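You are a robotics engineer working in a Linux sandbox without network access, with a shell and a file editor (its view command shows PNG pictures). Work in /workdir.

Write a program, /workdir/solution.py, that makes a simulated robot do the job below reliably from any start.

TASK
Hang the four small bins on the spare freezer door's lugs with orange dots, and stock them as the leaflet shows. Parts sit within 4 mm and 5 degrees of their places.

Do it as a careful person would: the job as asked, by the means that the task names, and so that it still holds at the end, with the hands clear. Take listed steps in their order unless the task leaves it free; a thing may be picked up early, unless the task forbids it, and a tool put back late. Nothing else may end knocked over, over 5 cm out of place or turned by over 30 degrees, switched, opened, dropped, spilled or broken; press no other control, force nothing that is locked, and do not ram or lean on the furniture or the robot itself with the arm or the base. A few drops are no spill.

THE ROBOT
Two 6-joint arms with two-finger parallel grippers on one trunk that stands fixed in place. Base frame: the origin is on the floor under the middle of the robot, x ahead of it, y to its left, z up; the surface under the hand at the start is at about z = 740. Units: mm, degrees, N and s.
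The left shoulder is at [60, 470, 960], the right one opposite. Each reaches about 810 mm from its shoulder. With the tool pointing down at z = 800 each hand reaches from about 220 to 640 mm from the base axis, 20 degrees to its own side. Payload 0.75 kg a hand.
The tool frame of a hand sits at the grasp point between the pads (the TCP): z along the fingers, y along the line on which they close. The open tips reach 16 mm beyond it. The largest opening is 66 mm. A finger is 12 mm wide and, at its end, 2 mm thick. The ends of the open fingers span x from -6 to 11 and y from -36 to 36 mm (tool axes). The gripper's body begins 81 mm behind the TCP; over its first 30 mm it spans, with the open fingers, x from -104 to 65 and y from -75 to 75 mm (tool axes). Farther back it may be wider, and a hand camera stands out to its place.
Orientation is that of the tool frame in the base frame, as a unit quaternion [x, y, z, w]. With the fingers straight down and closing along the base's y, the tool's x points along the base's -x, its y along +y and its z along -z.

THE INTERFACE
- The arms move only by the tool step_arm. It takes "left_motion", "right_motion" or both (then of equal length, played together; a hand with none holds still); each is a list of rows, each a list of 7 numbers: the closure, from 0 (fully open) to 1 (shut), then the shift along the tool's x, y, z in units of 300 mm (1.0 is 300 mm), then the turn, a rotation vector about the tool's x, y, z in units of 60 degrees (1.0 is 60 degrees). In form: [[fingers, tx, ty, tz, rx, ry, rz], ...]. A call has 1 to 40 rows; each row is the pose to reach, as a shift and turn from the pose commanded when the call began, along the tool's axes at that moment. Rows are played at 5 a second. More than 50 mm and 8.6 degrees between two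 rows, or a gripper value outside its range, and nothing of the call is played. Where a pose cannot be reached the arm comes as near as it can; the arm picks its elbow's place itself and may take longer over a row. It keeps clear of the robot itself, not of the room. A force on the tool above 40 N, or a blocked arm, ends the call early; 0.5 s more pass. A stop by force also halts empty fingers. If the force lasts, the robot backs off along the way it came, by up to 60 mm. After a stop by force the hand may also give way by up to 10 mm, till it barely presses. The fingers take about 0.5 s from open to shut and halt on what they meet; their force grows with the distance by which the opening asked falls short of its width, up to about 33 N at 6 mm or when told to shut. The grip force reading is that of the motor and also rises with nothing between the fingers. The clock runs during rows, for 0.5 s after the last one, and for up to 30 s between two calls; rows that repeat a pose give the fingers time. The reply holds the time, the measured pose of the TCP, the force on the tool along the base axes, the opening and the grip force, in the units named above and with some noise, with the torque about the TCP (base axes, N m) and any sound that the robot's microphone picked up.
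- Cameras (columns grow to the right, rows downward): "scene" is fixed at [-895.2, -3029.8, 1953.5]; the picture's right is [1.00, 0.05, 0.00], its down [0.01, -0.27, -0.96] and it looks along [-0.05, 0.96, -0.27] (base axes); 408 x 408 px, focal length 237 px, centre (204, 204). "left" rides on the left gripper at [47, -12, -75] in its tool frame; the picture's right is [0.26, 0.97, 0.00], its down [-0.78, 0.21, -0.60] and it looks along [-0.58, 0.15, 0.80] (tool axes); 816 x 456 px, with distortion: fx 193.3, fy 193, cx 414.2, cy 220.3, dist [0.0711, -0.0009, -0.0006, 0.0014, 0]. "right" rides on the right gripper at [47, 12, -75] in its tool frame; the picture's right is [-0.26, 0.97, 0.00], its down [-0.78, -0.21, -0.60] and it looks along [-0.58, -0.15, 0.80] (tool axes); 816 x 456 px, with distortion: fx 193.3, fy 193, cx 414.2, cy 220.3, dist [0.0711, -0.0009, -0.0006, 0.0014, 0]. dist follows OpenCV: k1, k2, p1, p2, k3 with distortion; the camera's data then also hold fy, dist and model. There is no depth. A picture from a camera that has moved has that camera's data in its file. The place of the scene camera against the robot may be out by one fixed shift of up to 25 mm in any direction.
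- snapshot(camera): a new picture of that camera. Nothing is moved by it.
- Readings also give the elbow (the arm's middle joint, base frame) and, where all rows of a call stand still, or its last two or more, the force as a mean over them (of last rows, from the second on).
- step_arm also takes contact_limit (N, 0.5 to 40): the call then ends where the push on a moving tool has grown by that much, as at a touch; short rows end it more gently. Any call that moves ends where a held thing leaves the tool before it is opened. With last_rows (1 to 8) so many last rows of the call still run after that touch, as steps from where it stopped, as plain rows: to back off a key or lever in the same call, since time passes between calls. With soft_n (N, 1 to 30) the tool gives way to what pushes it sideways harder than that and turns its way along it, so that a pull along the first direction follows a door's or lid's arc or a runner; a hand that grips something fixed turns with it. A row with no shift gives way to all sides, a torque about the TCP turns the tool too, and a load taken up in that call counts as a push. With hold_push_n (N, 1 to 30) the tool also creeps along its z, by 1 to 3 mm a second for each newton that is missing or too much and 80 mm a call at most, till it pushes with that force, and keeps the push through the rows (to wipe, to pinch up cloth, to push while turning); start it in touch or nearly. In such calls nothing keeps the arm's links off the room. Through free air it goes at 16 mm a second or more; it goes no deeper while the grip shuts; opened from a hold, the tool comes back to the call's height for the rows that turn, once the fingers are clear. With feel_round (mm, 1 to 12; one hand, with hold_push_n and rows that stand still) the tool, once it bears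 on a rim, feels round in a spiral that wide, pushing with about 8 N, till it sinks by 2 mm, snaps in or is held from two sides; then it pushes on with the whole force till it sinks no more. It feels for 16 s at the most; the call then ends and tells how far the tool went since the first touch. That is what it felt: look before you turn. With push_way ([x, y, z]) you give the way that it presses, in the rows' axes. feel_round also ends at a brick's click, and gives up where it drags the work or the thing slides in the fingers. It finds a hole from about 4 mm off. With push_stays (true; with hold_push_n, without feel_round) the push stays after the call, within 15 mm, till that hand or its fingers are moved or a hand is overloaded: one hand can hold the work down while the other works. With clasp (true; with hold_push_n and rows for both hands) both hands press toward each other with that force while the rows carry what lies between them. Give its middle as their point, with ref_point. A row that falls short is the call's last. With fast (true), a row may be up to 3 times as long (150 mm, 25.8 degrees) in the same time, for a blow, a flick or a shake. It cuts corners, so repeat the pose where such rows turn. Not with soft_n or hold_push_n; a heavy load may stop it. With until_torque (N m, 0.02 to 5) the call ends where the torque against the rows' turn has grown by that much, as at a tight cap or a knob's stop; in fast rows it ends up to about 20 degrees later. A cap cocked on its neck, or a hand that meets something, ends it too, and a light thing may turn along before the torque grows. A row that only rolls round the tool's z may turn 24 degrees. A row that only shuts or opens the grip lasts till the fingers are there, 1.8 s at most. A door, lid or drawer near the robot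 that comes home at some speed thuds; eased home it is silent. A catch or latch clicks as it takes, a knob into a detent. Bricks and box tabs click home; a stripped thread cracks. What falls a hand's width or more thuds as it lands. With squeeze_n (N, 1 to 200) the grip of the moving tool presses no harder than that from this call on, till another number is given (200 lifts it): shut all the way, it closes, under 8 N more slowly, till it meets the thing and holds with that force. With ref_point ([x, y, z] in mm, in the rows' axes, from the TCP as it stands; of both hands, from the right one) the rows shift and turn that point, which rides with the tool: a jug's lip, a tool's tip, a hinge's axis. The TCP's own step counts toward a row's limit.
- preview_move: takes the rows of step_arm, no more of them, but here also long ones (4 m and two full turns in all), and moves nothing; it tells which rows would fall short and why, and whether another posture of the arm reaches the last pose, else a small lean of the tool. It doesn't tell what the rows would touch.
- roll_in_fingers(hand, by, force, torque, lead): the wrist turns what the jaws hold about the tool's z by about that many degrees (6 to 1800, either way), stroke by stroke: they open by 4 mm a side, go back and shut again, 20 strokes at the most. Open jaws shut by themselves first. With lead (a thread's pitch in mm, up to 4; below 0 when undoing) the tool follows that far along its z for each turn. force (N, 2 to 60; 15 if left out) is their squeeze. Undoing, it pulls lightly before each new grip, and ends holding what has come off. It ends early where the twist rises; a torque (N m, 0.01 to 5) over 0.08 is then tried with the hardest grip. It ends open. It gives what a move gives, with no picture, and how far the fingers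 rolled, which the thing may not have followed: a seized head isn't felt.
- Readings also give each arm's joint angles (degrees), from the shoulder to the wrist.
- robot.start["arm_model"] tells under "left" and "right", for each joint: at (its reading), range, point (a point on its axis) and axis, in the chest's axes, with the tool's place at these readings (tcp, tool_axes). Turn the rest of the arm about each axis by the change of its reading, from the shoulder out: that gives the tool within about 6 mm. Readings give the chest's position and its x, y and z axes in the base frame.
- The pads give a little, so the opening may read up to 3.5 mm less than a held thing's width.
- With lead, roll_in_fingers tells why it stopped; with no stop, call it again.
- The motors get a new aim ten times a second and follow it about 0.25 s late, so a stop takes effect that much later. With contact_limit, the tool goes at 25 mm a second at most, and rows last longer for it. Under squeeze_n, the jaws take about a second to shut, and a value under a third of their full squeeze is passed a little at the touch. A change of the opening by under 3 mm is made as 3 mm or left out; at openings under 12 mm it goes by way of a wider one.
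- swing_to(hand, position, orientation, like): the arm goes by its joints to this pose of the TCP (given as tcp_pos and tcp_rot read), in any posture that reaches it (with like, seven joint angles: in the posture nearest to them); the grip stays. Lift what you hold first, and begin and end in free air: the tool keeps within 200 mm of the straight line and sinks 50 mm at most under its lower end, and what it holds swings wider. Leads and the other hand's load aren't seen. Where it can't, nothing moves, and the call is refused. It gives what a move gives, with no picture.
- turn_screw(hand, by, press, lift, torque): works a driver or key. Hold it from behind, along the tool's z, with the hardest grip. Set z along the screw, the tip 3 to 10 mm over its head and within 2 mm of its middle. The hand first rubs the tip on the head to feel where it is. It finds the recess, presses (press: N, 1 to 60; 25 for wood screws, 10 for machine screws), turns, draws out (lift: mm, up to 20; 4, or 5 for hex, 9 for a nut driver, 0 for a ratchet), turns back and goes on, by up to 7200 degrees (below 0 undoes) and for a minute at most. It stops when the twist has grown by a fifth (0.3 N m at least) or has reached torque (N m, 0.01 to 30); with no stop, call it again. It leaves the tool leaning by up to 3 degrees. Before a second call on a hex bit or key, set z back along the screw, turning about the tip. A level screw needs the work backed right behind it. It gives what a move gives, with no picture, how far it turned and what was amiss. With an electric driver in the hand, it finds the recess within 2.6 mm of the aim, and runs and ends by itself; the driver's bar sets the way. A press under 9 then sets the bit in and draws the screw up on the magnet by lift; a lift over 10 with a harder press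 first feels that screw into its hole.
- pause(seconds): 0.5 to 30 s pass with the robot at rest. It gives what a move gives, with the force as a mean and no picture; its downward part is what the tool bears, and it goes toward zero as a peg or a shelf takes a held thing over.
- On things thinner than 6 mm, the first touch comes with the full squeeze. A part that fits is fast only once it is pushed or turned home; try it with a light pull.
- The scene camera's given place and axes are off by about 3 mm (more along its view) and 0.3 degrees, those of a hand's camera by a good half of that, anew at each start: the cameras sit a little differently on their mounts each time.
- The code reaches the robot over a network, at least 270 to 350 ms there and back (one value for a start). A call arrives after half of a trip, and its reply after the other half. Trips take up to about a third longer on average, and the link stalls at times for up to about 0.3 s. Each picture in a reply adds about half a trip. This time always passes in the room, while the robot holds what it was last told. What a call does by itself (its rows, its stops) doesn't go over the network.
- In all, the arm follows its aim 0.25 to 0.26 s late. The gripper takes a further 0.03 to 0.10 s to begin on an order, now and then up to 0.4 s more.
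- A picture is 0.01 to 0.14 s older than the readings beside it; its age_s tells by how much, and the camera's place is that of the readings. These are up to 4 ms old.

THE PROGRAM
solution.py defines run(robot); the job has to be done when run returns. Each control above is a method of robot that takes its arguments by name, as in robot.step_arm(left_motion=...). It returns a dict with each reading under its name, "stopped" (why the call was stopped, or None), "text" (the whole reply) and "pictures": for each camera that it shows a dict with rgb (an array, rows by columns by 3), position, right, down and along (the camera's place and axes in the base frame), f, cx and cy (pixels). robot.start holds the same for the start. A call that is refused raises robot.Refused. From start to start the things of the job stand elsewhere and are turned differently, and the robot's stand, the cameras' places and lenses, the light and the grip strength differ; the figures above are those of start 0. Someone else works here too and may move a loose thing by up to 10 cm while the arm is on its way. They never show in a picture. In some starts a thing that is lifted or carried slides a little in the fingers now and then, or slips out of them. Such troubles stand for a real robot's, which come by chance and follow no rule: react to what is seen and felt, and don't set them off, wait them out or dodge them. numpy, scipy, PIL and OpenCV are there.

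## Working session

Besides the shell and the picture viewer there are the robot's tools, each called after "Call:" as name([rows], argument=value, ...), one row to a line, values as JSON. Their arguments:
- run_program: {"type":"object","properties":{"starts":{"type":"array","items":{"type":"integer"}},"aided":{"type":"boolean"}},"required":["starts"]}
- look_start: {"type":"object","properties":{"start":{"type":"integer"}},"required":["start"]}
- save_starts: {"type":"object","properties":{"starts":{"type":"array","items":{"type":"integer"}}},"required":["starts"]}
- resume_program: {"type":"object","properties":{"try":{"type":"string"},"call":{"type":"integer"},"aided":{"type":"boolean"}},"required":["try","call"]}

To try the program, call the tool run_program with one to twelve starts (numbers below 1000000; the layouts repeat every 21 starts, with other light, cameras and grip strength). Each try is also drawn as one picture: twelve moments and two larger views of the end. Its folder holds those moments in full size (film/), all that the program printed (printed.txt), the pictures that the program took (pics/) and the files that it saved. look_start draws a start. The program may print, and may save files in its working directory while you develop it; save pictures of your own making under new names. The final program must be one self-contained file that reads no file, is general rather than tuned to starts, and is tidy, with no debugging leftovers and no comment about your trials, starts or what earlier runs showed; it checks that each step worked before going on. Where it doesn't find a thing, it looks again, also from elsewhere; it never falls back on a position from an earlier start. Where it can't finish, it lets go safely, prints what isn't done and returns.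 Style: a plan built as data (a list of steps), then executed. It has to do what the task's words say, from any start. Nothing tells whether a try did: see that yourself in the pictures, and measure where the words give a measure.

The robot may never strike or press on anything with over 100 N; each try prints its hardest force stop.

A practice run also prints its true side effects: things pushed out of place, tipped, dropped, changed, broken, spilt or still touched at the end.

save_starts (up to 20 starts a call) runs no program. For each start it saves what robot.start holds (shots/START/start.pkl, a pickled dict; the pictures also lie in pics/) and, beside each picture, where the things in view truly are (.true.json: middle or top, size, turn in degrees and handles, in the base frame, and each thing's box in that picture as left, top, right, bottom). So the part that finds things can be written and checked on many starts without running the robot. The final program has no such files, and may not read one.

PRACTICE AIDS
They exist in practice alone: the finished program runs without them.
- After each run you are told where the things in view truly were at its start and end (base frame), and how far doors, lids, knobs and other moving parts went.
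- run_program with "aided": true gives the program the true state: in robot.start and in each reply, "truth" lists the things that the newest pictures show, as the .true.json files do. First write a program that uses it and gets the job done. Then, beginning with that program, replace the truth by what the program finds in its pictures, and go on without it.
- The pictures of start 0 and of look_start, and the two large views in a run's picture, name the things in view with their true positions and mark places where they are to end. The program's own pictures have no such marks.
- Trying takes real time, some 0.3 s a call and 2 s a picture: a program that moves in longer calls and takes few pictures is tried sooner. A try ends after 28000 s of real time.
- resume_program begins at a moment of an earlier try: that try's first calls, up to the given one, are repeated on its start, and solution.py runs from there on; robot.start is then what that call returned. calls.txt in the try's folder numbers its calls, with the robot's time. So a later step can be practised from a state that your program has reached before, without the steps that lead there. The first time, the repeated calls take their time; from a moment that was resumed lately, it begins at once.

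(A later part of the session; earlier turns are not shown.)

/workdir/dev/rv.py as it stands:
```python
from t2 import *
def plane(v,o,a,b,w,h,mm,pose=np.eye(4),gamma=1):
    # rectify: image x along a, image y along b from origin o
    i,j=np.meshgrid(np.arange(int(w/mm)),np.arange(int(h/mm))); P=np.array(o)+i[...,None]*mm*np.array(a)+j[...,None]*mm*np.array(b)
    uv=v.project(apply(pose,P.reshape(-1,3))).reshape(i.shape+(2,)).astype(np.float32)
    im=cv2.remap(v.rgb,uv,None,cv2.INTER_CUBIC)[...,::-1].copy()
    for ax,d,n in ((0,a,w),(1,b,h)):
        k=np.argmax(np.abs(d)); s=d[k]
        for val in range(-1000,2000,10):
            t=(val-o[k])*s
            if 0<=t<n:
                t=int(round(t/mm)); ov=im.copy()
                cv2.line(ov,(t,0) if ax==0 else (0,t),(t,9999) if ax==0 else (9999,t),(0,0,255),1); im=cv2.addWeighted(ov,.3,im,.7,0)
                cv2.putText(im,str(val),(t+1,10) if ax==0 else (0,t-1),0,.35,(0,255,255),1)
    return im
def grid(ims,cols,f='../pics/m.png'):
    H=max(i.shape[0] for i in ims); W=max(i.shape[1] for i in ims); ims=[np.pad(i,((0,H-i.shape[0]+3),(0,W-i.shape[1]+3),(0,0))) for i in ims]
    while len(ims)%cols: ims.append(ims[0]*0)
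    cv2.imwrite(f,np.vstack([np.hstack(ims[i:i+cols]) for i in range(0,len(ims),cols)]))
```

```bash
cd /workdir/src; cat d_view.py e_cal.py f_fit.py
```

```text
from c_shape import *

# ---------------------------------------------------------------- pictures

CLEAR_ROWS = 420    # the hand's body hides the rows below


def eye_pose(picture):
    left, _, right = np.linalg.svd(np.c_[picture["right"], picture["down"], picture["along"]])
    pose = shift(picture["position"])
    pose[:3, :3] = left @ right
    return pose


def sample(image, pixels):
    """Values of an image of bytes between its pixels, from 0 to 1."""
    grid = pixels.reshape(-1, 2).astype(np.float32)
    grid = np.pad(grid, ((0, -len(grid) % 512 or 512), (0, 0))).reshape(-1, 512, 2)
    values = cv2.remap(image, grid, None, cv2.INTER_LINEAR, borderMode=cv2.BORDER_REPLICATE)
    values = values.reshape((-1,) + image.shape[2:])[:pixels.size // 2]
    return values.reshape(pixels.shape[:-1] + image.shape[2:]) / np.float32(255)


class View:
    """A picture of a hand camera, placed by the calibration of its arm."""

    def __init__(self, picture, calibration, opening):
        self.calibration, self.opening = calibration, opening
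        self.image = cv2.GaussianBlur(picture["rgb"], (0, 0), 0.7)
        self.focus = np.array([picture["f"], picture["fy"]])
        self.centre = np.array([picture["cx"], picture["cy"]]) - 0.5
        self.distortion = np.asarray(picture["dist"], float)
        self.joints = calibration.readings(picture)
        self.dots, self.whites = self.find_dots(picture["rgb"])

    @property
    def tool(self):
        return self.calibration.tool(self.joints)

    @property
    def pose(self):
        placed = self.calibration.placed
        if self not in placed:
            placed[self] = self.calibration.camera(self.joints)
        return placed[self]

    def pixels(self, local):
        """Pixels of points in the camera's frame; far outside for points it cannot see."""
        depth = np.maximum(local[..., 2], 1e-3)
        x, y = local[..., 0] / depth, local[..., 1] / depth
        k1, k2, p1, p2, _ = self.distortion
        r = np.minimum(x * x + y * y, 12)
        gain = 1 + r * (k1 + k2 * r)
        bent = np.stack([x * gain + 2 * p1 * x * y + p2 * (r + 2 * x * x),
                         y * gain + 2 * p2 * x * y + p1 * (r + 2 * y * y)], axis=-1)
        return np.clip(bent, -20, 20) * self.focus + self.centre

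    def project(self, points):
        return self.pixels(apply(inv(self.pose), points))

    def rays(self, pixels):
        """Directions of pixels in the camera's frame."""
        bent = (pixels - self.centre) / self.focus
        straight = bent
        for _ in range(12):
            seen = (self.pixels(np.c_[straight, np.ones(len(bent))]) - self.centre) / self.focus
            straight = straight + 0.6 * (bent - seen)
        return unit(np.c_[straight, np.ones(len(bent))])

    def clear(self):
        """Image that is white where neither the fingers nor the hand's body are in the way."""
        height, width = self.image.shape[:2]
        grid = np.stack(np.meshgrid(np.arange(1.5, width, 4), np.arange(1.5, height, 4)), axis=-1)
        eye = self.calibration.eye
        far = apply(eye, 300 * self.rays(grid.reshape(-1, 2)))
        hidden = np.any([part.moved(pose).hides(eye[:3, 3], far, 1.2)
                         for pose in finger_poses(self.opening) for part in FINGER], axis=0)
        clear = cv2.resize(np.uint8(255) * ~hidden.reshape(grid.shape[:2]), (width, height))
        clear[:2] = clear[CLEAR_ROWS:] = clear[:, :2] = clear[:, -2:] = 0
        return clear

    def colours(self, pixels):
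        """The colours of pixels, with the door's white as 1."""
        return sample(self.image, pixels) * 255 / self.calibration.white

    def tints(self):
        """Images of how well each pixel has each tint. Glare may hide blue or yellow."""
        planes = np.array(cv2.split(self.image), np.float32)
        glare = ramp(planes, 240, 250)
        planes /= self.calibration.white[:, None, None]
        light = planes.max(axis=0) + 0.06
        red, green, blue = planes / light
        tints = {
            BLUE: np.maximum(ramp(np.minimum(green, blue) - red, 0.06, 0.13) * ramp(light, 0.2, 0.35)
                             * ramp(blue - green, -0.06, 0), 0.5 * glare[1] * glare[2]),
            ORANGE: ramp(red - green, 0.2, 0.3) * ramp(green - blue, 0.1, 0.2),
            YELLOW: np.maximum(ramp(2 * green - red - blue, 0.22, 0.4) * ramp(green - red, 0.12, 0.05),
                               0.5 * glare[0] * glare[1]),
            GREEN: ramp(green - red, 0, 0.12) * ramp(green - blue, 0.1, 0.2),
            PURPLE: ramp(np.minimum(red, blue) - green, 0.1, 0.22),
            GREY: ramp(abs(red - green) + abs(green - blue), 0.35, 0.2)}
        return [(255 * tints[tint]).astype(np.uint8) for tint in sorted(tints)]

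    def tint(self, tints, pixels):
        """How well the pixels have their tints, one tint for each along the first axis."""
        values = np.zeros(pixels.shape[:-1])
        for tint in np.unique(tints):
            values[tints == tint] = sample(self.tints[int(tint)], pixels[tints == tint])
        return values

    def shows(self, points, solids=()):
        """Which points are in the picture, clear of the hand and in front of the solids."""
        seen, eye = sample(self.clear, self.project(points)) > 0.7, self.pose[:3, 3]
        for solid in solids:
            seen[seen] = ~solid.hides(eye, points[seen], 0.5)
        return seen

    @staticmethod
    def find_dots(rgb):
        """Middles of the orange spots that lie on a pale ground, and the colours of that ground."""
        image = cv2.GaussianBlur(rgb[:CLEAR_ROWS].astype(np.float32), (0, 0), 0.6) + 1
        red, green, blue = np.moveaxis(image, -1, 0)
        orange = (red > 1.3 * green) & (red > 1.4 * blue) & (red > 30) & (green > 0.8 * blue)
        _, labels, boxes, _ = cv2.connectedComponentsWithStats(orange.astype(np.uint8))
        dots, whites = [], []
        for label, (x, y, wide, high, area) in enumerate(boxes):
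            if not (max(3, 0.35 * wide * high) < area < 1500 and 4 < x < image.shape[1] - wide - 4
                    and 4 < y < CLEAR_ROWS - high - 4):
                continue
            window = np.s_[y - 4:y + high + 4, x - 4:x + wide + 4]
            spot = (labels[window] == label).astype(np.uint8)
            near, around = (cv2.dilate(spot, np.ones((size, size))) > 0 for size in (5, 7))
            ground = image[window][around & ~near]
            white = np.median(ground, axis=0)
            if white[2] < 0.7 * white[0] or (ground.max(axis=1) < 0.35 * white.max()).mean() > 0.02:
                continue
            strength = (image[window] / white) @ [1, -0.5, -0.5]
            weights = ramp(strength / np.percentile(strength[spot > 0], 75), 0.15, 0.85) * near
            if weights.sum() > 1:
                dots.append([np.average(axis, weights=weights) for axis in np.mgrid[window][::-1]])
                whites.append(white)
        return np.reshape(dots, (-1, 2)), np.reshape(whites, (-1, 3))
from d_view import *

# ------------------------------------------------------------- calibration

# The door's frame: origin on the table under the middle rib's front, x into the door.
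DOT_SIDES = np.array([(209.5, 4.7), (-4.7, -209.5)])    # left column, right column
DOT_SITES = np.array([[[(0, y, z) for y in sides] for z in LUG_HEIGHTS] for sides in DOT_SIDES])
TABLE = 740.0


class Calibration:
    """How an arm differs from its readings: joint zeros, shoulder pose and camera mount."""

    SPREAD = np.array([1.5, 0.4, 0.4, 4, 4, 4, 20, 20, 8, 0.3, 0.3, 2, 1.3, 1.3, 3.5, 0.15, 0.15, 0.15])

    def __init__(self, hand, tool, picture):
        self.hand, side = hand, MIRROR[hand]
        self.mount = shift(47.1, 12.5 * side, -75.2) @ turn("z", 90 + 14.85 * side) @ turn("x", -36.63)
        self.slip = picture["position"] - (tool @ self.mount)[:3, 3]    # of the pictures' data
        self.white = np.ones(3)
        self.expected = np.zeros(18)
        self.adopt(self.expected)

    def adopt(self, values):
        self.values, self.zeros = values, values[:6]
        self.base = shift(SHOULDER[self.hand]) @ twist(values[6:12]) @ shift(-SHOULDER[self.hand])
        self.eye = self.mount @ twist(values[12:])
        self.placed = weakref.WeakKeyDictionary()    # the views' poses under these values

    def readings(self, picture):
        """The joint readings at which a picture was taken."""
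        return inverse(self.hand, shift(-self.slip) @ eye_pose(picture) @ inv(self.mount))

    def frames(self, joints):
        return [self.base @ frame for frame in chain(self.hand, joints + self.zeros)]

    def tool(self, joints):
        return self.base @ forward(self.hand, joints + self.zeros)

    def camera(self, joints):
        return self.tool(joints) @ self.eye

    def joints(self, tool):
        """The readings at which the tool truly has this pose, or these poses."""
        return inverse(self.hand, inv(self.base) @ tool) - self.zeros

    def guesses(self, views, count=6):
        """Likely sets of values, each with the door's pose and the dots' levels that go with it."""
        joints = np.array([view.joints for view in views for _ in view.dots])
        if len(joints) < 12:
            return []
        rays = np.vstack([view.rays(view.dots) for view in views])
        read = forward(self.hand, joints)
        places, found = np.arange(-60.0, 300, 6), []
        for wrist in itertools.product(np.linspace(-7.5, 7.5, 7), repeat=3):
            tools = forward(self.hand, joints + np.r_[0, 0, 0, wrist])
            offset = (read - tools)[:, :3, 3].mean(axis=0)
            eyes = tools @ self.mount
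            starts, ways = eyes[:, :3, 3] + offset, np.einsum("nij,nj->ni", eyes[:, :3, :3], rays)
            for x in np.arange(570.0, 700, 28):
                hits = starts + ways * ((x - starts[:, 0]) / np.maximum(ways[:, 0], 0.05))[:, None]
                level = np.exp(-((hits[:, 2, None] - TABLE - LUG_HEIGHTS) / 14) ** 2)
                across = hits[:, 1] - places[:, None, None, None] - DOT_SIDES[..., None]
                votes = (np.exp(-(across / 14) ** 2) @ level).clip(max=len(views) / 2).swapaxes(2, 3)
                scores = np.sort(votes.sum(axis=3), axis=2)[..., -2:].sum(axis=(1, 2))
                best = scores.argmax()
                found.append((scores[best], np.r_[0, 0, 0, wrist, offset, np.zeros(9)],
                              shift(x, places[best], TABLE), best_levels(votes[best])))
        return [guess[1:] for guess in sorted(found, key=lambda guess: -guess[0])[:count]]

    def refine(self, views, dots, tolerances):
        """Fit the values so that the dots (in the room) fall on their spots; return the matches."""
        pairs = []
        for tolerance in tolerances:
            pairs = [(view, dot, spot) for view in views for dot, spot in match(view, dots, tolerance)]
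            if len(pairs) < 10:
                return []
            joints = np.array([view.joints for view, _, _ in pairs])
            points = dots[[dot for _, dot, _ in pairs]]
            spots = np.array([view.dots[spot] for view, _, spot in pairs])

            def misses(values):
                self.adopt(values)
                eyes = self.camera(joints)
                local = np.einsum("nji,nj->ni", eyes[:, :3, :3], points - eyes[:, :3, 3])
                miss = (views[0].pixels(local) - spots).ravel() / (0.1 + tolerance / 20)
                return np.r_[miss / (1 + (miss / 2) ** 2) ** 0.25,
                             (values - self.expected) / self.SPREAD]

            self.adopt(least_squares(misses, self.values, x_scale=self.SPREAD, max_nfev=12).x)
        self.white = np.median([view.whites[spot] for view, _, spot in pairs], axis=0)
        return pairs

    def settle(self, views, door=None):
        """Calibrate on views of the door; return its pose and the two dotted levels a column."""
        results = []
        for values, seen, levels in self.guesses(views):
            pose = seen if door is None else door
            values[6:9] += pose[:3, 3] - seen[:3, 3]
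            self.expected = np.r_[np.zeros(6), values[6:]]
            self.adopt(values)
            for tolerances in (18, 12, 7, 4), (7, 4, 2, 1):
                pairs = self.refine(views, dots_of(pose, levels), tolerances)
                sites = apply(pose, DOT_SITES.reshape(-1, 3))
                hits = [site for view in views for site, _ in match(view, sites, tolerances[-1])]
                levels = best_levels(np.bincount(hits, minlength=len(sites)).reshape(2, -1, 2))
            if len({dot for _, dot, _ in pairs}) >= 7:
                results.append((len(pairs), self.values, self.expected, self.white, pose, levels))
        if not results or max(result[0] for result in results) < 30:
            self.adopt(np.zeros(18))
            raise Trouble(f"the {self.hand} camera does not find the door's orange dots")
        _, values, self.expected, self.white, pose, levels = max(results, key=lambda result: result[0])
        self.adopt(values)
        return pose, levels


def best_levels(votes):
    """The two levels of each column whose dots, on both sides, have the most votes."""
    return np.sort(np.argsort(np.sqrt(votes).sum(axis=2), axis=1)[:, -2:], axis=1)


def dots_of(door, levels):
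    return apply(door, np.vstack([sites[rows] for sites, rows in zip(DOT_SITES, levels)]).reshape(-1, 3))


def match(view, dots, tolerance):
    """Index pairs of dots and the spots of a picture that lie within the tolerance of them."""
    if not len(view.dots):
        return []
    apart = norm(view.project(dots)[:, None] - view.dots, axis=2)
    return [(dot, spot) for dot, spot in enumerate(apart.argmin(axis=1))
            if apart[dot, spot] < tolerance and apart[:, spot].argmin() == dot]
from e_cal import *

# ---------------------------------------------------------------- finding

GRAZING = 0.25    # a face seen more obliquely than this cosine mirrors the room


def edges_near(shape, pose, pivot, view, solids, spread):
    """Compare a shape's outline with a picture.

    For each mark in view: how its pixel moves across the edge with the pose, how sure its place is,
    the offsets of the picture's edges near it, how likely each is the mark's, and the mark's weight.
    """
    marks = shape.marks
    sight = unit(apply(inv(pose), view.pose[:3, 3]) - marks[:, :3])
    first, second = (sight * marks[:, 6:9]).sum(axis=1), (sight * marks[:, 9:12]).sum(axis=1)
    printed = ~marks[:, 9:12].any(axis=1)
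    sharp = (marks[:, 6:9] * marks[:, 9:12]).sum(axis=1) < 0.5
    first, second = first > GRAZING * sharp, second > GRAZING * sharp
    crease = sharp & first & second
    shown = np.where(printed, first, crease | (first != second))
    shown[shown] = view.shows(apply(pose, marks[shown, :3]), solids)
    marks, crease = marks[shown], crease[shown]

    points = apply(pose, marks[:, :3])
    pixels, ahead, outside = view.project(np.array(
        [points] + [apply(pose, marks[:, :3] + 0.5 * marks[:, way]) for way in (np.s_[3:6], np.s_[12:15])]))
    normals = unit(ahead - pixels) @ [[0, 1], [-1, 0]]
    normals *= np.sign((normals * (outside - pixels)).sum(axis=1, keepdims=True))
    nudges = np.array([pivot @ twist(0.1 * step) @ inv(pivot) for step in np.eye(6)])
    rates = 10 * ((view.project(apply(nudges, points)) - pixels) * normals).sum(axis=2).T
    blur = np.hypot(norm(rates * spread, axis=1), 0.6).clip(max=16)

    reach = int(2.5 * blur.max(initial=0)) + 4
    steps = np.arange(-reach, reach + 1.0)
    line = pixels[:, None] + steps[:, None] * normals[:, None]
    colours, tint = view.colours(line), view.tint(marks[:, 15], line)
    change = norm(colours[:, 2:] - colours[:, :-2], axis=2)
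    before, peak, after = change[:, :-2], change[:, 1:-1], change[:, 2:]
    offsets = steps[2:-2] + 0.5 * (after - before) / np.maximum(2 * peak - before - after, 1e-6)
    inner, outer = np.maximum(tint[:, :-4], tint[:, 1:-3]), tint[:, 4:]
    clear = sample(view.clear, line) > 0.7
    likely = (ramp(peak / (colours[:, 2:-2].max(axis=2) + 0.1), 0.025, 0.2) * np.sqrt(inner)
              * np.where(crease[:, None], outer, 1 - np.where(marks[:, 15:] == GREY, 0, 0.75) * outer)
              * (peak > before) * (peak >= after) * clear[:, :-4] * clear[:, 4:])
    weights = (4 * norm(ahead - pixels, axis=1)).clip(max=1) * np.where(crease, 0.5, 1)
    return rates, blur, offsets.clip(-reach, reach), likely, weights


class Fit:
    """The pose at which a shape lies best on the edges in some pictures.

    The spread tells how far the first guess may be off, as shifts and turns in the pivot's frame.
    """

    def __init__(self, shape, guess, views, spread, solids=(), pivot=None):
        start = guess @ shape.middle if pivot is None else pivot
        spread, state, local = np.array(spread, float), np.zeros(6), inv(start) @ guess
        for scale in 1, 0.8, 0.6, 0.4, 0.25, 0.15, 0.08, 0.04, 0, 0:
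            pivot = start @ twist(state)
            firmness, pull = np.diag(spread ** -2), -state / spread ** 2
            agreed = self.seen = 0.0
            for view in views:
                rates, blur, offsets, likely, weights = edges_near(
                    shape, pivot @ local, pivot, view, solids, scale * spread)
                shares = likely * np.exp(-0.5 * (offsets / blur[:, None]) ** 2)
                total = shares.sum(axis=1)
                trust = 0.3 * weights / (total + 0.15) / blur ** 2
                firmness = firmness + rates.T @ (rates * (trust * total)[:, None])
                pull = pull + rates.T @ (trust * (shares * offsets).sum(axis=1))
                agreed += weights @ (likely * (abs(offsets) < 1.2)).sum(axis=1).clip(max=0.3) / 0.3
                self.seen += weights.sum()
            state = state + np.linalg.solve(firmness, pull)
        self.pose = start @ twist(state) @ local
        self.doubt = np.sqrt(np.diag(inv(firmness)))
        self.edges = agreed / (self.seen + 3)
        self.colour = support(shape, self.pose[None], views, solids)[0]


def support(shape, poses, views, solids=()):
    """For each pose, how well the pictures show the shape's colours there, up to 1."""
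    coat = shape.coat
    points = apply(poses, coat[:, :3]).swapaxes(0, 1)
    normals = (coat[:, 3:6] @ poses[:, :3, :3].swapaxes(1, 2)).swapaxes(0, 1)
    sums, counts = np.zeros((2,) + points.shape[:2])
    for view in views:
        facing = (normals * unit(view.pose[:3, 3] - points)).sum(axis=2)
        shown = view.shows(points, solids) * np.where(normals.any(axis=2), ramp(facing, 0.1, 0.5), 1)
        sums += shown * view.tint(coat[:, 6], view.project(points))
        counts += shown
    has, lacks = coat[:, 7] > 0, coat[:, 7] < 0
    return (sums[has].sum(axis=0) / (counts[has].sum(axis=0) + 2)
            - sums[lacks].sum(axis=0) / (counts[lacks].sum(axis=0) + 2))


def best_views(views, points, solids, count=7):
    """The views that show most of the points, and from nearest."""
    worth = [np.sum(view.shows(points, solids) / norm(points - view.pose[:3, 3], axis=1)) for view in views]
    return [views[k] for k in np.argsort(worth)[-count:]]


def guesses(shape, views, solids, count):
    """Poses at which the shape, standing on the table among the solids, may be."""
    hearts = np.array(list(itertools.product(range(320, 720, 4), range(-420, 660, 4), [TABLE + 3 + shape.heart[2]])))
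    shown = np.array([view.shows(hearts, solids) for view in views])
    tinted = np.array([sample(view.tints[shape.tint], view.project(hearts)) for view in views])
    votes = (tinted * shown).sum(axis=0) / (shown.sum(axis=0) + 0.5)
    turns = turn("z", np.arange(0, shape.symmetry or 1, 6 if shape is BIN else 15)) @ shift(-np.array(shape.heart))
    hearts = hearts[np.argsort(-votes)[:min(40000 // len(turns), (votes > 0.15).sum())]]
    if not len(hearts):
        return []
    poses = (np.array([shift(heart) for heart in hearts])[:, None] @ turns).reshape(-1, 4, 4)
    values, cells = np.zeros(len(poses)), (poses[:, :2, 3] // 120) @ [1, 100]
    for cell in np.unique(cells):
        part = poses[cells == cell]
        values[cells == cell] = support(shape, part, best_views(views, part[::20, :3, 3] + [0, 0, 50], solids))
    found = []
    while len(found) < count and values.max() > 0.2:
        found.append(poses[values.argmax()])
        values[norm(poses[:, :3, 3] - found[-1][:3, 3], axis=1) < 25] = 0
    return found
```

```bash
cd /workdir/src; cat g_arm.py h_grasp.py
```

```text
from f_fit import *

# ------------------------------------------------------------------ motion

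LINK_MASSES = np.array([0.8, 0.8, 0.32, 0.41, 0.12, 0.6])    # kg
LINK_MIDDLES = [(0, 0, 0), (20, 0, 220), (0, 0, 105), (0, 0, 50), (0, 0, 40), (0, 0, 85), (0, 0, 0)]
SAG = np.array([0.17, 0.17, 0.19, 0.9, 0.5, 0])              # degrees for each N m
FRICTION = np.array([0.25, 0, 0.4, 0.2, 0.13, 0.25])         # degrees
LOAD_FRICTION = np.array([0, 0.09, 0, 0, 0, 0])              # degrees for each N m
LEAST_BEND = 28.0                                            # degrees of the elbow that leave reach to spare
AMPLE = 12.0                                                 # mm of room beyond which more is no better
JUMP = np.array([0.2, 0.2, 0.25, 0.4, 0.4, 0.4])             # degrees, the least that a joint moves


def joint_torques(hand, joints, load):
    """The torques (N m) of the arm's weight and of a force on the tool."""
    frames, forces = chain(hand, joints), np.vstack([np.outer(LINK_MASSES, -9.81 * UP), load])
    middles = np.array([apply(frame, middle) for frame, middle in zip(frames, LINK_MIDDLES)])
    torques = []
    for k, (frame, axis) in enumerate(zip(frames, JOINT_AXES)):
        moment = np.cross(middles[k:] - frame[:3, 3], forces[k:]).sum(axis=0) / 1000
        torques.append(moment @ (frame[:3, 2] * MIRROR[hand] if axis == "z" else frame[:3, 1]))
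    return np.array(torques)


def roomy(hand, joints):
    """Whether a posture is far from the joints' limits and has the wrist well before the shoulder."""
    frames = chain(hand, joints)
    ahead = (frames[4][:3, 3] - SHOULDER[hand]) @ frames[0][:3, 0]
    return joint_room(joints) > 3 and joints[2] > 35 and ahead > 110


def joint_line(a, b, step):
    count = max(1, int(np.ceil(np.abs(b - a).max() / step)))
    return a + np.linspace(0, 1, count + 1)[1:, None] * (b - a)


class Arm:
    """One arm, driven so that its true tool, not its command, gets where it is sent."""

    def __init__(self, robot, hand):
        self.robot, self.hand = robot, hand
        self.note(robot.start)
        self.calibration = Calibration(hand, self.read_tool, robot.start["pictures"][hand])
        self.closure, self.command = 0.0, None
        self.bias, self.drag = np.zeros(6), np.zeros(6)    # learnt changes to sag and friction
        self.held, self.hold = None, None    # the thing in the hand, and its pose in the tool's frame
        self.load = np.zeros(3)    # the force (N) on the hand
        self.grasp, self.trail = None, []    # the last grasp, and the postures since it was in free air

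    def note(self, reply):
        self.read_tool = shift(reply[f"{self.hand}_tcp_pos"])
        self.read_tool[:3, :3] = Rotation.from_quat(reply[f"{self.hand}_tcp_rot"]).as_matrix()
        self.joints = inverse(self.hand, self.read_tool)
        if np.isnan(self.joints).any():
            self.joints = np.delete(reply[f"{self.hand}_joint angles"], 2)
        self.opening = reply[f"{self.hand}_grip_width"]

    @property
    def tool(self):
        return self.calibration.tool(self.joints)

    def look(self):
        picture = self.robot.snapshot(camera=self.hand)["pictures"][self.hand]
        view = View(picture, self.calibration, self.opening)
        self.joints = view.joints
        return view

    def lead(self, joints, way):
        """The command that brings the joints here against sag and friction, moving the given way."""
        torques = joint_torques(self.hand, joints, self.load)
        friction = FRICTION + LOAD_FRICTION * abs(torques) + self.drag
        return joints + way * friction - SAG * torques + self.bias

    def take_over(self):
        """Make the commanded pose a known one."""
        command = self.lead(self.joints, 0)
        pose = forward(self.hand, command)
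        self.note(self.robot.swing_to(
            hand=self.hand, position=pose[:3, 3].tolist(), like=np.insert(command, 2, 0).tolist(),
            orientation=Rotation.from_matrix(pose[:3, :3]).as_quat().tolist()))
        self.command = command

    def send(self, commands, **options):
        """Play commanded joint angles, one set to a row."""
        for first in range(0, len(commands), 40):
            part = commands[first:first + 40]
            steps = inv(forward(self.hand, self.command)) @ forward(self.hand, np.array(part))
            rows = [[self.closure] + (untwist(step) / np.repeat([300, 60], 3)).tolist() for step in steps]
            reply = self.robot.step_arm(**{f"{self.hand}_motion": rows}, **options)
            self.note(reply)
            self.command = part[-1]
            astray = abs(np.delete(reply[f"{self.hand}_joint angles"], 2) - self.command).max() > 12
            if reply["stopped"] or astray:
                self.command = None
                raise Trouble(f"the {self.hand} arm was stopped: {reply['stopped'] or 'it left its path'}")

    def follow(self, path, speed, free=True):
        """Follow a path of joint angles at so many mm a row; in free air, learn what it fell short."""
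        if self.command is None:
            self.take_over()
        last, way, commands = self.joints, np.zeros(6), [self.command]
        for joints in path:
            way = np.clip(way + (joints - last) / 0.1, -1, 1)
            commands += list(joint_line(commands[-1], self.lead(joints, way), 0.5))
            last = joints
        tools = forward(self.hand, np.array(commands))
        steps = np.array([untwist(step) for step in inv(tools[:-1]) @ tools[1:]])
        lengths = np.max([norm(steps[:, :3], axis=1), 5.5 * norm(steps[:, 3:], axis=1),
                          5 * abs(np.diff(commands, axis=0)).max(axis=1)], axis=0)
        reached = np.r_[0, np.cumsum(lengths + 1e-6)]
        count = int(reached[-1] / speed) + (4 if reached[-1] > 3 * speed else 2)
        rates = np.minimum(np.minimum(np.arange(count), np.arange(count)[::-1]) + 1, 3)
        marks = np.cumsum(rates) / rates.sum() * reached[-1]
        rows = np.transpose([np.interp(marks, reached, angles) for angles in np.transpose(commands)])
        self.send(list(rows) + [rows[-1]] * 2 + [self.lead(last, 0)])
        if free:
            short = np.clip(last - self.joints, -0.6, 0.6)
            self.bias = np.clip(self.bias + 0.5 * short * abs(way), -0.9, 0.9)
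            self.drag = np.clip(self.drag + 0.15 * short * way, -0.5 * FRICTION - 0.1, 0.5)

    def bear(self, load):
        """Stay in place against a force."""
        self.load = load
        self.follow([self.joints], 4, free=False)

    def draw(self, move, press, pull):
        """Press the fingertips down, and draw them along against a pull until they have made the move."""
        aimed = shift(move) @ self.tool
        goal = apply(aimed, TIPS)
        self.bear(press * UP)
        for count in range(9):
            left = (goal - apply(self.tool, TIPS)) * [1, 1, 0]
            if left @ unit(move) < 0.6:
                break
            aimed = shift(bool(count) * left) @ aimed
            self.load = press * UP - pull * unit(left)
            self.glide(aimed, speed=2, free=False)
        self.bear(0 * UP)

    def line(self, start, goal, step=8.0):
        """Joint angles along a straight way of the tool; None if it leaves the arm's range."""
        move = untwist(inv(start) @ goal)
        count = int(max(norm(move[:3]), 4 * norm(move[3:])) / step) + 1
        path = self.calibration.joints(start @ np.array([twist(move * k / count) for k in range(count + 1)]))
        reached = joint_room(path) > -5
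        if reached[-1] and abs(np.diff(path[reached], axis=0)).max(initial=0) < 3 * step:
            return path[1:][reached[1:]]
        return None

    def glide(self, *goals, speed=10.0, free=True):
        """Go straight from goal to goal."""
        lines = [self.line(start, goal) for start, goal in zip((self.tool,) + goals, goals)]
        if any(line is None for line in lines):
            raise Trouble(f"the {self.hand} arm cannot go straight to its goal")
        self.trail += [self.joints] + list(np.vstack(lines))[:-1]
        self.follow(np.vstack(lines), speed, free)

    def withdraw(self, goal, speed):
        """Go to a goal from which there is no need to back out. Beyond halfway, stay within reach."""
        half = self.tool @ twist(untwist(inv(self.tool) @ goal) / 2)
        for nearer in 0, 15, 30:
            lines = self.line(self.tool, half), self.line(half, shift(-nearer, 0, 0) @ goal)
            if all(line is not None for line in lines):
                self.trail = []
                return self.follow(np.vstack(lines), speed)
        raise Trouble(f"the {self.hand} arm cannot draw back")

    def retrace(self):
        """Back out along the way by which the hand has glided in."""
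        trail, self.trail = self.trail, []
        if trail:
            self.follow(trail[::-1], 8, free=False)

    def settle(self, goal, point=(0, 0, 0), tolerance=1.0, heights=0.3, tries=6):
        """Bring a point of the tool to its goal. Joints move in jumps, so as few as can be are moved."""
        weights = np.array([1, 1, heights, 0.5, 0.5, 0.5])    # for each mm along x, y, z and each degree

        def miss(joints):
            tool = self.calibration.tool(joints)
            return weights * np.r_[apply(tool, point) - apply(goal, point), untwist(inv(goal) @ tool)[3:]]

        def correction(chosen):
            step = np.zeros(6)
            step[list(chosen)] = np.linalg.lstsq(rates[:, chosen], -now, rcond=0.01)[0]
            too_fine = np.maximum(JUMP - abs(step), 0)[list(chosen)] * norm(rates[:, chosen], axis=0)
            return np.sum((now + rates @ step) ** 2) + np.sum(0.2 + too_fine ** 2), list(step)

        for _ in range(tries):
            now = miss(self.joints)
            if norm(now) < tolerance:
                break
            if norm(now) > 25:
                raise Trouble(f"the {self.hand} arm is far from its goal")
            rates = np.transpose([miss(self.joints + step) - now for step in np.eye(6)])
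            _, step = min(correction(chosen) for count in range(1, 7)
                          for chosen in itertools.combinations(range(6), count))
            self.follow([self.joints + step], 10)
        return norm(miss(self.joints))

    def grip(self, opening, squeeze=200, rows=3):
        """Set the fingers to an opening, or shut them on a thing."""
        if self.command is None:
            self.take_over()
        self.closure = 1 - opening / FULL_OPENING
        self.send([self.command] * rows, squeeze_n=squeeze)

    def grips(self, shape):
        """Whether the shut fingers stand as far apart as the shape holds them."""
        return shape.width[0] < self.opening < shape.width[1]

    def clearance(self, path, solids, skin, far=60.0):
        """Least distance of the forearm, and of points that ride with the tool, from the solids."""
        frames = self.calibration.frames(np.atleast_2d(path))
        far = least_gap(apply(frames[3], FOREARM_SKIN), solids, far)
        return least_gap(apply(frames[6], skin), solids, far)

    def easiest(self, runs, costs, solids, opening, least):
        """Value and index of the best of several runs of tool poses, each with its tightest first.

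        The value is the room (mm) that the hand has, less the cost and less for joints near their limits.
        """
        paths = self.calibration.joints(runs)
        limits = np.fmin(joint_room(paths), paths[..., 2] - LEAST_BEND).min(axis=1)
        costs = costs + 0.04 * np.maximum(14 - limits, 0) ** 2
        best, skin = (-np.inf, None), hand_skin(opening)
        for k in np.argsort(costs):
            needed = max(least, best[0] + costs[k])
            if (limits[k] >= 0 and needed < AMPLE
                    and least_gap(apply(runs[k, 0], skin), solids, needed + 0.1) > needed):
                room = self.clearance(paths[k], solids, skin, AMPLE)
                if room > least:
                    best = max(best, (room - 1.5 * max(4 - room, 0) - costs[k], k), key=lambda pair: pair[0])
        return best

    def skin(self):
        """Points on the hand and on what it holds, in the tool's frame."""
        load = [apply(self.hold, self.held.shape.skin)] if self.held else []
        return np.vstack([hand_skin(self.opening)] + load)

    def rise(self, solids, heights=range(0, 121, 15)):
        """Go straight up until the hand, with what it holds, is well clear of the solids."""
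        best, tool, skin = (-np.inf, None), self.tool, self.skin()
        for height in heights:
            path = self.line(tool, shift(0, 0, height) @ tool)
            room = -np.inf if path is None else self.clearance(path[-1], solids, skin, 24)
            if room < best[0] - 3:
                break
            if room > best[0] + 2:
                best = (room, path if height else None)
        if best[1] is not None:
            self.follow(best[1], 12)

    def vias(self, start, goal):
        """Postures above, behind and beside the direct way between two postures."""
        for share, back, aside, up in itertools.product(
                (0, 0.33, 0.67, 1), (0, 45, 100, 170), (0, -80, 80), (0, 50, 110, 180)):
            direct = start + share * (goal - start)
            joints = self.calibration.joints(shift(-back, aside, up) @ self.calibration.tool(direct))
            if joint_room(joints) > -99 and (back or up):
                yield np.r_[joints[:3], direct[3:]]
                if not aside and abs(joints - direct).max() < 50:
                    yield joints

    def route(self, goal, solids, margin):
        """The shortest path of joint angles to the goal that keeps off the solids, or None."""
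        start, skin = self.joints, self.skin()
        ends = [self.clearance(joints, solids, skin) - 2 for joints in (start, goal)]

        def is_open(a, b):
            path = joint_line(a, b, 1.5)
            needed = np.min([np.full(len(path), margin)] + [
                gap + margin / 45 * abs(path - end).max(axis=1) for gap, end in zip(ends, (start, goal))], axis=0)
            needed = 2 * (needed // 2)
            return all(self.clearance(path[needed == gap], solids, skin, gap + 1) > gap for gap in np.unique(needed))

        if is_open(start, goal):
            return joint_line(start, goal, 4)
        nodes = np.array([start, goal] + [via for via in self.vias(start, goal) if roomy(self.hand, via)
                                          and self.clearance(via, solids, skin, margin + 6) > margin + 5])
        lengths = norm((nodes[:, None] - nodes) * [1, 1, 1, 0.5, 0.5, 0.3], axis=2) + 3
        lengths[0, 1], checked = np.inf, set()
        for _ in range(150):
            _, before = dijkstra(lengths, indices=0, return_predecessors=True)
            stops = [1]
            while stops[0] > 0:
                stops.insert(0, before[stops[0]])
            if stops[0] < 0:
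                return None
            for a, b in zip(stops, stops[1:]):
                if (a, b) not in checked and not is_open(nodes[a], nodes[b]):
                    near = [norm(nodes - nodes[end], axis=1) < (12 if end > 1 else 1) for end in (a, b)]
                    lengths[np.ix_(*near)] += 25
                    lengths[a, b] = np.inf
                    break
                checked.add((a, b))
            else:
                return np.vstack([joint_line(nodes[a], nodes[b], 4) for a, b in zip(stops, stops[1:])])

    def travel(self, goal, solids):
        """Go to a pose round the solids; the tighter the way, the slower."""
        joints = self.calibration.joints(goal)
        if joint_room(joints) < -5:
            raise Trouble(f"the {self.hand} arm cannot reach its goal")
        self.trail = []
        for margin in 24, 14, 8:
            path = self.route(joints, solids, margin)
            if path is not None:
                return self.follow(path, margin if self.held else 1.3 * margin)
        raise Trouble(f"the {self.hand} arm finds no free way")
from g_arm import *

# ------------------------------------------------------------------ grasps

# The tool's pose on a thing as it is taken and once it is lifted, the openings to come and to go with,
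# and how much room (mm) another grasp may have more before it is preferred.
Grasp = collections.namedtuple("Grasp", "pose lifted coming going cost")
# The poses through which a thing goes, where it comes to rest when let go, and the cost of that way.
Way = collections.namedtuple("Way", "poses rest cost")

BACK_OFF = shift(0, 0, -50)
LEAVING = np.array([shift(0, 0, -12), shift(0, 0, -25), BACK_OFF])
FINGERTIPS = np.vstack([apply(pose, spaced(a, b, 0.5, ends=True))
                        for pose in finger_poses(0) for a, b, _, _ in FINGER[0].edges()])
BIN_DEPTH = 1.5       # of a hung bin's origin in the door
HOOK_HEIGHT = 44.0    # of the lugs' middle over a hung bin's underside
FLOOR = 5.0           # of the goods over that underside
RAISED = 21.5         # from where it hangs, a bin's hooks pass between the lugs
DROOP = 1.0           # degrees by which a bin hangs from its one wall
MOST_COCK = 15        # degrees between a pack and the fingers that a shallow grip keeps
RIM = (-35.9, 53.5)   # the inner side and the top of the front rim, from the middle of a bin's floor
LEAN = 2.0            # mm by which a can's middle comes forward on a bin's sloping floor
SKID = 0.7            # mm that a pack skids inward as it stands up, for each degree of tilt beyond 13
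HOVER = 8.0           # mm over the floor at which fine aim is taken


def bin_grasps(pitches):
    """By a side wall, between the hook and the front rim. The flatter the hand, the less deep its bite."""
    for side, pitch, roll in itertools.product((1, -1), pitches, (0, 180)):
        back, front = np.interp(pitch, (40, 55), (-0.5, 4)), np.interp(pitch, (40, 55), (-30, -30 if roll else -33))
        tool = aim((0, side * 86.8, 80), 0, pitch, roll)
        tool = shift(back - apply(tool, FINGER[0].corners)[:, 0].max(), 0, 0) @ tool
        while tool[2, 3] > 57 and FINGER[0].gap(apply(inv(tool), (front, 0, 60)) * [1, 0, 1] + [0, 6, 0]) > 1:
            tool = shift(0, 0, -0.25) @ tool
        drooped = shift(tool[:3, 3]) @ turn("x", -DROOP * side) @ shift(-tool[:3, 3]) @ tool
        bite = BIN.size[2] - apply(tool, FINGERTIPS)[:, 2].min()
        yield Grasp(tool, drooped, 24, 12.5, 0.15 * abs(pitch - 35) + 0.3 * max(13 - bite, 0) ** 2 + 1.5 * (roll == 0))


def can_grasps():
    """Near the top: only the thin ends of the fingers fit between the cans in a bin."""
    for height, pitch, roll in itertools.product((76, 85, 93), range(0, 75, 5), (0, 180)):
        tool = aim((0, 0, height), 0, pitch, roll) @ shift(-3.5, 0, -9)
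        yield Grasp(tool, tool, FULL_OPENING, 56, 0.02 * pitch + 1.5 * (roll > 0) + 0.012 * (height - 76) ** 2)


def pack_grip(shape, cock, bite, lean, offset, roll):
    """Tool pose and width across a pack's thin side, cocked by so many degrees, the far pad biting so deep.

    A cocked hand leans back from the pack, which the arms need to reach the door. The shallower
    the bite, the more of that lean the grip keeps.
    """
    depth, _, height = shape.size
    turned = turn("y", 180 - cock) @ turn("x", lean) @ turn("z", roll)
    lowest = min(apply(turned, [(-2, 0, 16), (9, 0, 16)]), key=lambda corner: corner[2])
    below = depth * np.tan(np.radians(cock)) + bite
    across = turn("y", -cock)[:3, 0]
    width = across @ [depth, 0, below]
    return shift([-depth / 2, offset, height - below] + across * width / 2 - lowest) @ turned, width


def pack_grasps(shape, bites, offsets=(0,), step=5):
    leans = np.arange(-60, 61, step)
    for (cock, bite), lean, offset, roll in itertools.product(bites, leans, offsets, (90, -90)):
        tool, width = pack_grip(shape, cock, bite, lean, offset, roll)
        lifted, _ = pack_grip(shape, min(cock, MOST_COCK), bite, lean, offset, roll)
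        yield Grasp(tool, lifted, min(width + 20, FULL_OPENING), shape.size[0] + 16,
                    0.02 * abs(lean) + 0.12 * abs(offset) + 30 / bite - 1 + max(cock - MOST_COCK, 0))


CARRYING = {BIN: list(bin_grasps((35, 40, 45, 50, 52.5, 55, 57.5, 60, 65))), CAN: list(can_grasps()),
            CARTON: list(pack_grasps(CARTON, [(15, 8)], (-10, -5, 0, 5, 10), 2.5)),
            BOX: list(pack_grasps(BOX, [(12, 10)], step=2.5))}
PASSING = {BIN: list(bin_grasps(range(15, 65, 5))), CAN: CARRYING[CAN],
           **{shape: list(pack_grasps(shape, [(0, 28), (0, 15), (15, 8), (25, 8)], step=10)) for shape in (CARTON, BOX)}}
UNHOOKING = {BIN: [grasp._replace(coming=grasp.going) for grasp in CARRYING[BIN]]}


def twins(shape, pose):
    """The poses at which a shape looks as it does at this one."""
    return pose @ turn("z", np.arange(0, 360, shape.symmetry or 5))


def ways_in(shape, place):
    """Ways into a place on the door. A pack goes in tilted and stands up when it is let go."""
    if shape is BIN:
        stations = ((-50, RAISED), (-24, RAISED), (0, RAISED), (0, 0))
        return [Way([place @ shift(x, 0, z) for x, z in stations], place, 0)]
    if shape is CAN:
        stations = ((-60, 104), (0, 104), (0, 62), (0, HOVER), (0, 0))
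        return [Way([place @ shift(x + LEAN, 0, z) @ twin for x, z in stations], place, 0)
                for twin in twins(CAN, np.eye(4))]
    ways, half = [], shape.size[0] / 2
    for tilt in range(11, 22):
        best = -half - SKID * (tilt - 13)
        edge = max(best, RIM[0] + 0.7 + RIM[1] * np.tan(np.radians(tilt)))
        excess = edge - best
        stations = ((RIM[0] - 33, RIM[1] + 18, tilt + 8), (RIM[0] + 11, RIM[1] + 11, tilt + 8),
                    (RIM[0] + 4 + (RIM[1] - 24) * np.tan(np.radians(tilt + 6)), 24, tilt + 6),
                    (edge + 1, HOVER, tilt + 1.5), (edge, 0, tilt))
        ways.append(Way([place @ shift(x, 0, z) @ turn("y", -angle) @ shift(half, 0, 0) for x, z, angle in stations],
                        place @ shift(excess, 0, 0),
                        0.15 * tilt + 0.5 * max(tilt - 13, 0) + excess * min(excess, 3)))
    return ways


def ways_down(shape, pose):
    return [Way([twin @ shift(0, 0, z) for z in (30, HOVER, 0)], twin, 0) for twin in twins(shape, pose)]


def shoves(toward, depth):
    """Tool poses, with costs, at which shut fingertips that reach so deep under the origin bear on it from one side."""
    for heading, pitch, roll in itertools.product(range(-50, 51, 10), range(25, 75, 5), (0, 90, 180, -90)):
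        tool = aim((0, 0, 0), heading, pitch, roll)
        points = apply(tool, FINGERTIPS)
        lowest = points[points[:, 2].argmin()]
        below = points[points[:, 2] < lowest[2] + depth]
        touch = below[(below @ toward).argmax()]
        lead = (touch - lowest) @ toward
        if lead < 2.9 * depth and lowest @ tool[:3, 2] > 15:
            touch = np.r_[touch[:2], lowest[2] + depth] + max(4.5 - lead, 0) * toward
            yield shift(-touch) @ tool, 0.05 * pitch + 0.03 * abs(heading) + 1.5 * (lead / depth) ** 2 + (roll != 180)


def presses(way):
    """Tool poses, with costs, at which the pads' ends bear on a top to draw it along a way.

    A flatter finger would slip, and one nearer to the middle would tip the thing.
    """
    for heading, pitch, behind in itertools.product(range(-50, 51, 10), (25, 30, 35, 40), (12, 8, 4)):
        tool = aim(-behind * way, heading, pitch, 180) @ shift(2, 0, -16)
        yield tool, 0.2 * max(pitch - 30, 0) + 1.5 * (12 - behind)
```

```bash
cd /workdir/dev; export PYTHONPATH=$PYTHONPATH:../src; cat mv.py; cat lg.sh; N=120 W=170 ./lg.sh 047_start24 'right carton' | head -130
```

```text
from t10 import *
from rv import grid
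from i_job import *
import glob
View.rgb=property(lambda s:s.image)
SH={s.name:s for s in (BIN,CAN,CARTON,BOX)}
def mload(run):
    M=pickle.load(open(glob.glob(f'../runs/{run}/meas.pkl')[0],'rb'))
    for m in M:
        if isinstance(m['cal'],dict): c=object.__new__(Calibration); c.__dict__.update(m['cal']); c.adopt(c.values)
        else: c=CAL9[int(run.split('start')[1]),m['hand']]
        m['view']=View(dict(m['pic'],rgb=cv2.imdecode(m['pic']['rgb'],1)),c,m['opening']); m['sh']=SH[m['shape']]
        mid=apply(m['pose'],m['sh'].middle[:3,3]); ts=[t for t in true_things(m['truth']) if t.shape is m['sh']]
        m['true']=min(ts,key=lambda t:norm(t.raw['centre']-mid)) if ts else None
        m['screens']=[s.moved(m['door']) for s in DOOR[:6]]+[s.moved(p) for n,p in m['others'] if n!='bin' for s in SH[n].solids]
    return M
def show(m,k=1.5):
    im=draw(m['view'],m['sh'],m['guess'],k=k,col=(0,0,255)); im=draw(m['view'],m['sh'],m['pose'],im,k=k)
    cv2.putText(im,f"{m['n']} {m['tag']}",(10,im.shape[0]-10),0,1,(255,255,255),2); return im
if __name__=='__main__':
    M=mload(sys.argv[1]); ns=list(map(int,sys.argv[2:])); M=[m for m in M if not ns or m['n'] in ns]
    grid([show(m,1.5 if len(M)<3 else 1) for m in M],1 if len(M)<3 else 2)
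#!/bin/bash
# brief log: lg.sh run [from-pattern]
for d in /workdir/runs/$1*; do echo "== $(basename $d)"; awk -v p="${2:-.}" '$0~p{f=1} f' $d/log.txt | grep -v -E '^ [0-9]+ (pick|carry|hang|set_down) .* d[0-2]\.[0-9]$|settle|route|TEXT|-nb|^# hang the lower|open true' | sed 's/ c0\.[0-9]*//; s/ dyaw/ dy/; s/  */ /g' | cut -c1-${W:-150} | awk '!(s[$0]++)' | head -${N:-45}; done
== 047_start24
# stand the right carton in the lower right bin t732 call320
 move right v11.3 from[ 395. -246.] hd4 tcp[-0. -2. 80.] z[ 0. 0. -1.] x[-0. -1. -0.]
 333 carry true[ 406. -143. 813.] yaw0 tilt2/4 err[-1.4 0.1 0.7] dy0.0 tilt2.8 e0.78 n45 op39.6 d6.6
 343 check true[ 407. -142. 790.] yaw0 tilt0/0 err[-0.3 0.5 0.4] dy0.1 tilt0.0 e0.86 n58 op63.7 d0.8
 move left v-1.0 from[ 407. -142.] hd0 tcp[-4. 14. 96.] z[ 0.2 -0.7 -0.7] x[ 0.2 0.7 -0.7]
To stand the right carton in the lower right bin: the carton does not go down.
 420 clear_hands true[ 563. -32. 1003.] yaw-1 tilt26/10 err[ 0.8 -0.5 0.7] dy0.9 tilt25.9 e0.89 n49 op41.7 d2.5
 431 check true[407. -21. 790.] yaw-21 tilt0/0 err[ 1.1 -0.6 -0.1] dy1.3 tilt0.0 e0.60 n94 op63.7 d2.1
 find 7 views 10 things 5s
 move left v-2.8 from[407. -21.] hd-21 tcp[-4. 9. 96.] z[ 0.2 -0.7 -0.7] x[ 0.2 0.7 -0.7]
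 down true[614. -32. 892.] yaw-1 tilt15/9 err[ 0. -1.4 0.4] dy1.0 tilt15.2 j3 27
 WATCH 491 carton [624. -32. 887.] -89.0 2 11
 493 check true[624. -32. 887.] yaw1 tilt2/1 err[ 5. -2.4 0. ] dy-1.0 tilt0.0 FAILED op64.4 
To stand the right carton in the lower right bin: the carton is not where it should be.
 496 inspect true[624. -32. 887.] yaw1 tilt2/1 err[-0.5 0.6 -0.3] dy0.1 tilt2.1 e0.51 n120 op0.0 d6.3
 shove left v1.1 cost3.5 z [ 0.7 -0.4 -0.6] x [ 0.6 -0.3 0.8] stroke [4.9 0.1 0. ]
 shove right v2.3 cost2.4 z [ 0.6 0.1 -0.8] x [0.8 0.1 0.6] stroke [4.9 0.1 0. ]
 501 reach_for true[624. -32. 887.] yaw1 tilt2/1 err[-5.4 1.8 9.8] dy-0.7 tilt4.0 e0.54 n139 op65.5 d11.3
 511 shove true[624. -32. 887.] yaw1 tilt2/1 err[-5.4 1.8 9.8] dy-0.7 tilt4.0 FAILED op0.0 
 516 inspect true[624. -32. 887.] yaw1 tilt2/1 err[-3.1 0.5 3.7] dy0.6 tilt5.8 e0.58 n233 op0.0 d6.6
 shove left v5.1 cost3.5 z [ 0.7 -0.4 -0.6] x [ 0.6 -0.3 0.8] stroke [7.1 0.2 0. ]
 shove right v6.2 cost2.4 z [ 0.6 0.1 -0.8] x [0.8 0.1 0.6] stroke [7.1 0.2 0. ]
 520 reach_for true[624. -32. 887.] yaw1 tilt2/1 err[-5.8 1.9 10.2] dy-0.8 tilt4.4 e0.47 n148 op66.0 d7.1
 525 shove true[624. -32. 887.] yaw1 tilt2/1 err[-5.8 1.9 10.2] dy-0.8 tilt4.4 FAILED op0.0 
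 530 inspect true[624. -32. 887.] yaw1 tilt2/1 err[-3.5 0.9 4.1] dy-0.8 tilt6.1 e0.55 n229 op0.0 d6.6
 shove left v5.4 cost3.5 z [ 0.7 -0.4 -0.6] x [ 0.6 -0.3 0.8] stroke [7.6 0. 0. ]
 shove right v6.5 cost2.4 z [ 0.6 0.1 -0.8] x [0.8 0.1 0.6] stroke [7.6 0. 0. ]
 534 reach_for true[624. -32. 887.] yaw1 tilt2/1 err[-5. 1.5 10.4] dy-1.3 tilt5.5 e0.47 n144 op66.0 d6.5
 541 shove true[624. -32. 887.] yaw1 tilt2/1 err[-4.6 2. 7.7] dy-1.5 tilt5.0 e0.45 n58 op0.0 d2.7
 543 shove true[624. -32. 887.] yaw1 tilt2/1 err[-4.6 2. 7.7] dy-1.5 tilt5.0 FAILED op0.0 
# hang the upper left bin t1277 call544
 find 7 views 10 things 6s
 move left v7.8 from[503. 451.] hd0 tcp[-14. -87. 57.] z[ 0.3 0. -0.9] x[0.9 0. 0.3]
 580 check true[468. 239. 774.] yaw19 tilt0/0 err[ 0.3 -0.6 0.5] dy0.1 tilt0.0 e0.81 n114 op18.3 d1.2
 move left v-3.8 from[468. 238.] hd19 tcp[-18. 87. 61.] z[ 0.6 0. -0.8] x[0.8 0. 0.6]
 606 check true[ 628. 221. 1002.] yaw0 tilt0/0 err[ 0.4 -0.5 -1.7] dy0.4 tilt0.2 e0.65 n124 op15.2 d2.8
# stand the right carton in the lower right bin t1440 call606
 609 inspect true[624. -32. 887.] yaw1 tilt2/1 err[-4.6 2. 7.7] dy-1.5 tilt5.0 FAILED op0.0 
 614 inspect true[624. -32. 887.] yaw1 tilt2/1 err[-4.6 2. 7.7] dy-1.5 tilt5.0 FAILED op0.0 
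To stand the right carton in the lower right bin: the carton is not on the door.
 find 7 views 9 things 5s
 find 14 views 9 things 6s
 find 21 views 9 things 6s
To stand the right carton in the lower right bin: no loose carton is in sight.
 find 7 views 9 things 6s
 find 14 views 9 things 9s
 find 21 views 9 things 7s
 find 14 views 9 things 10s
 find 21 views 9 things 8s
 find 7 views 9 things 7s
Giving up: could not stand the right carton in the lower right bin.
Not done: stand the right carton in the lower right bin; hang the upper right bin; stand the box in the upper left bin.
end t 2036.6 door [626. 102. 740.] [[0, 4], [1, 5]] [np.float64(1.2), np.float64(0.6), np.float64(1.6), np.float64(1.7), np.float64(0.9), np.float64(2.3), inf, np.float64
```

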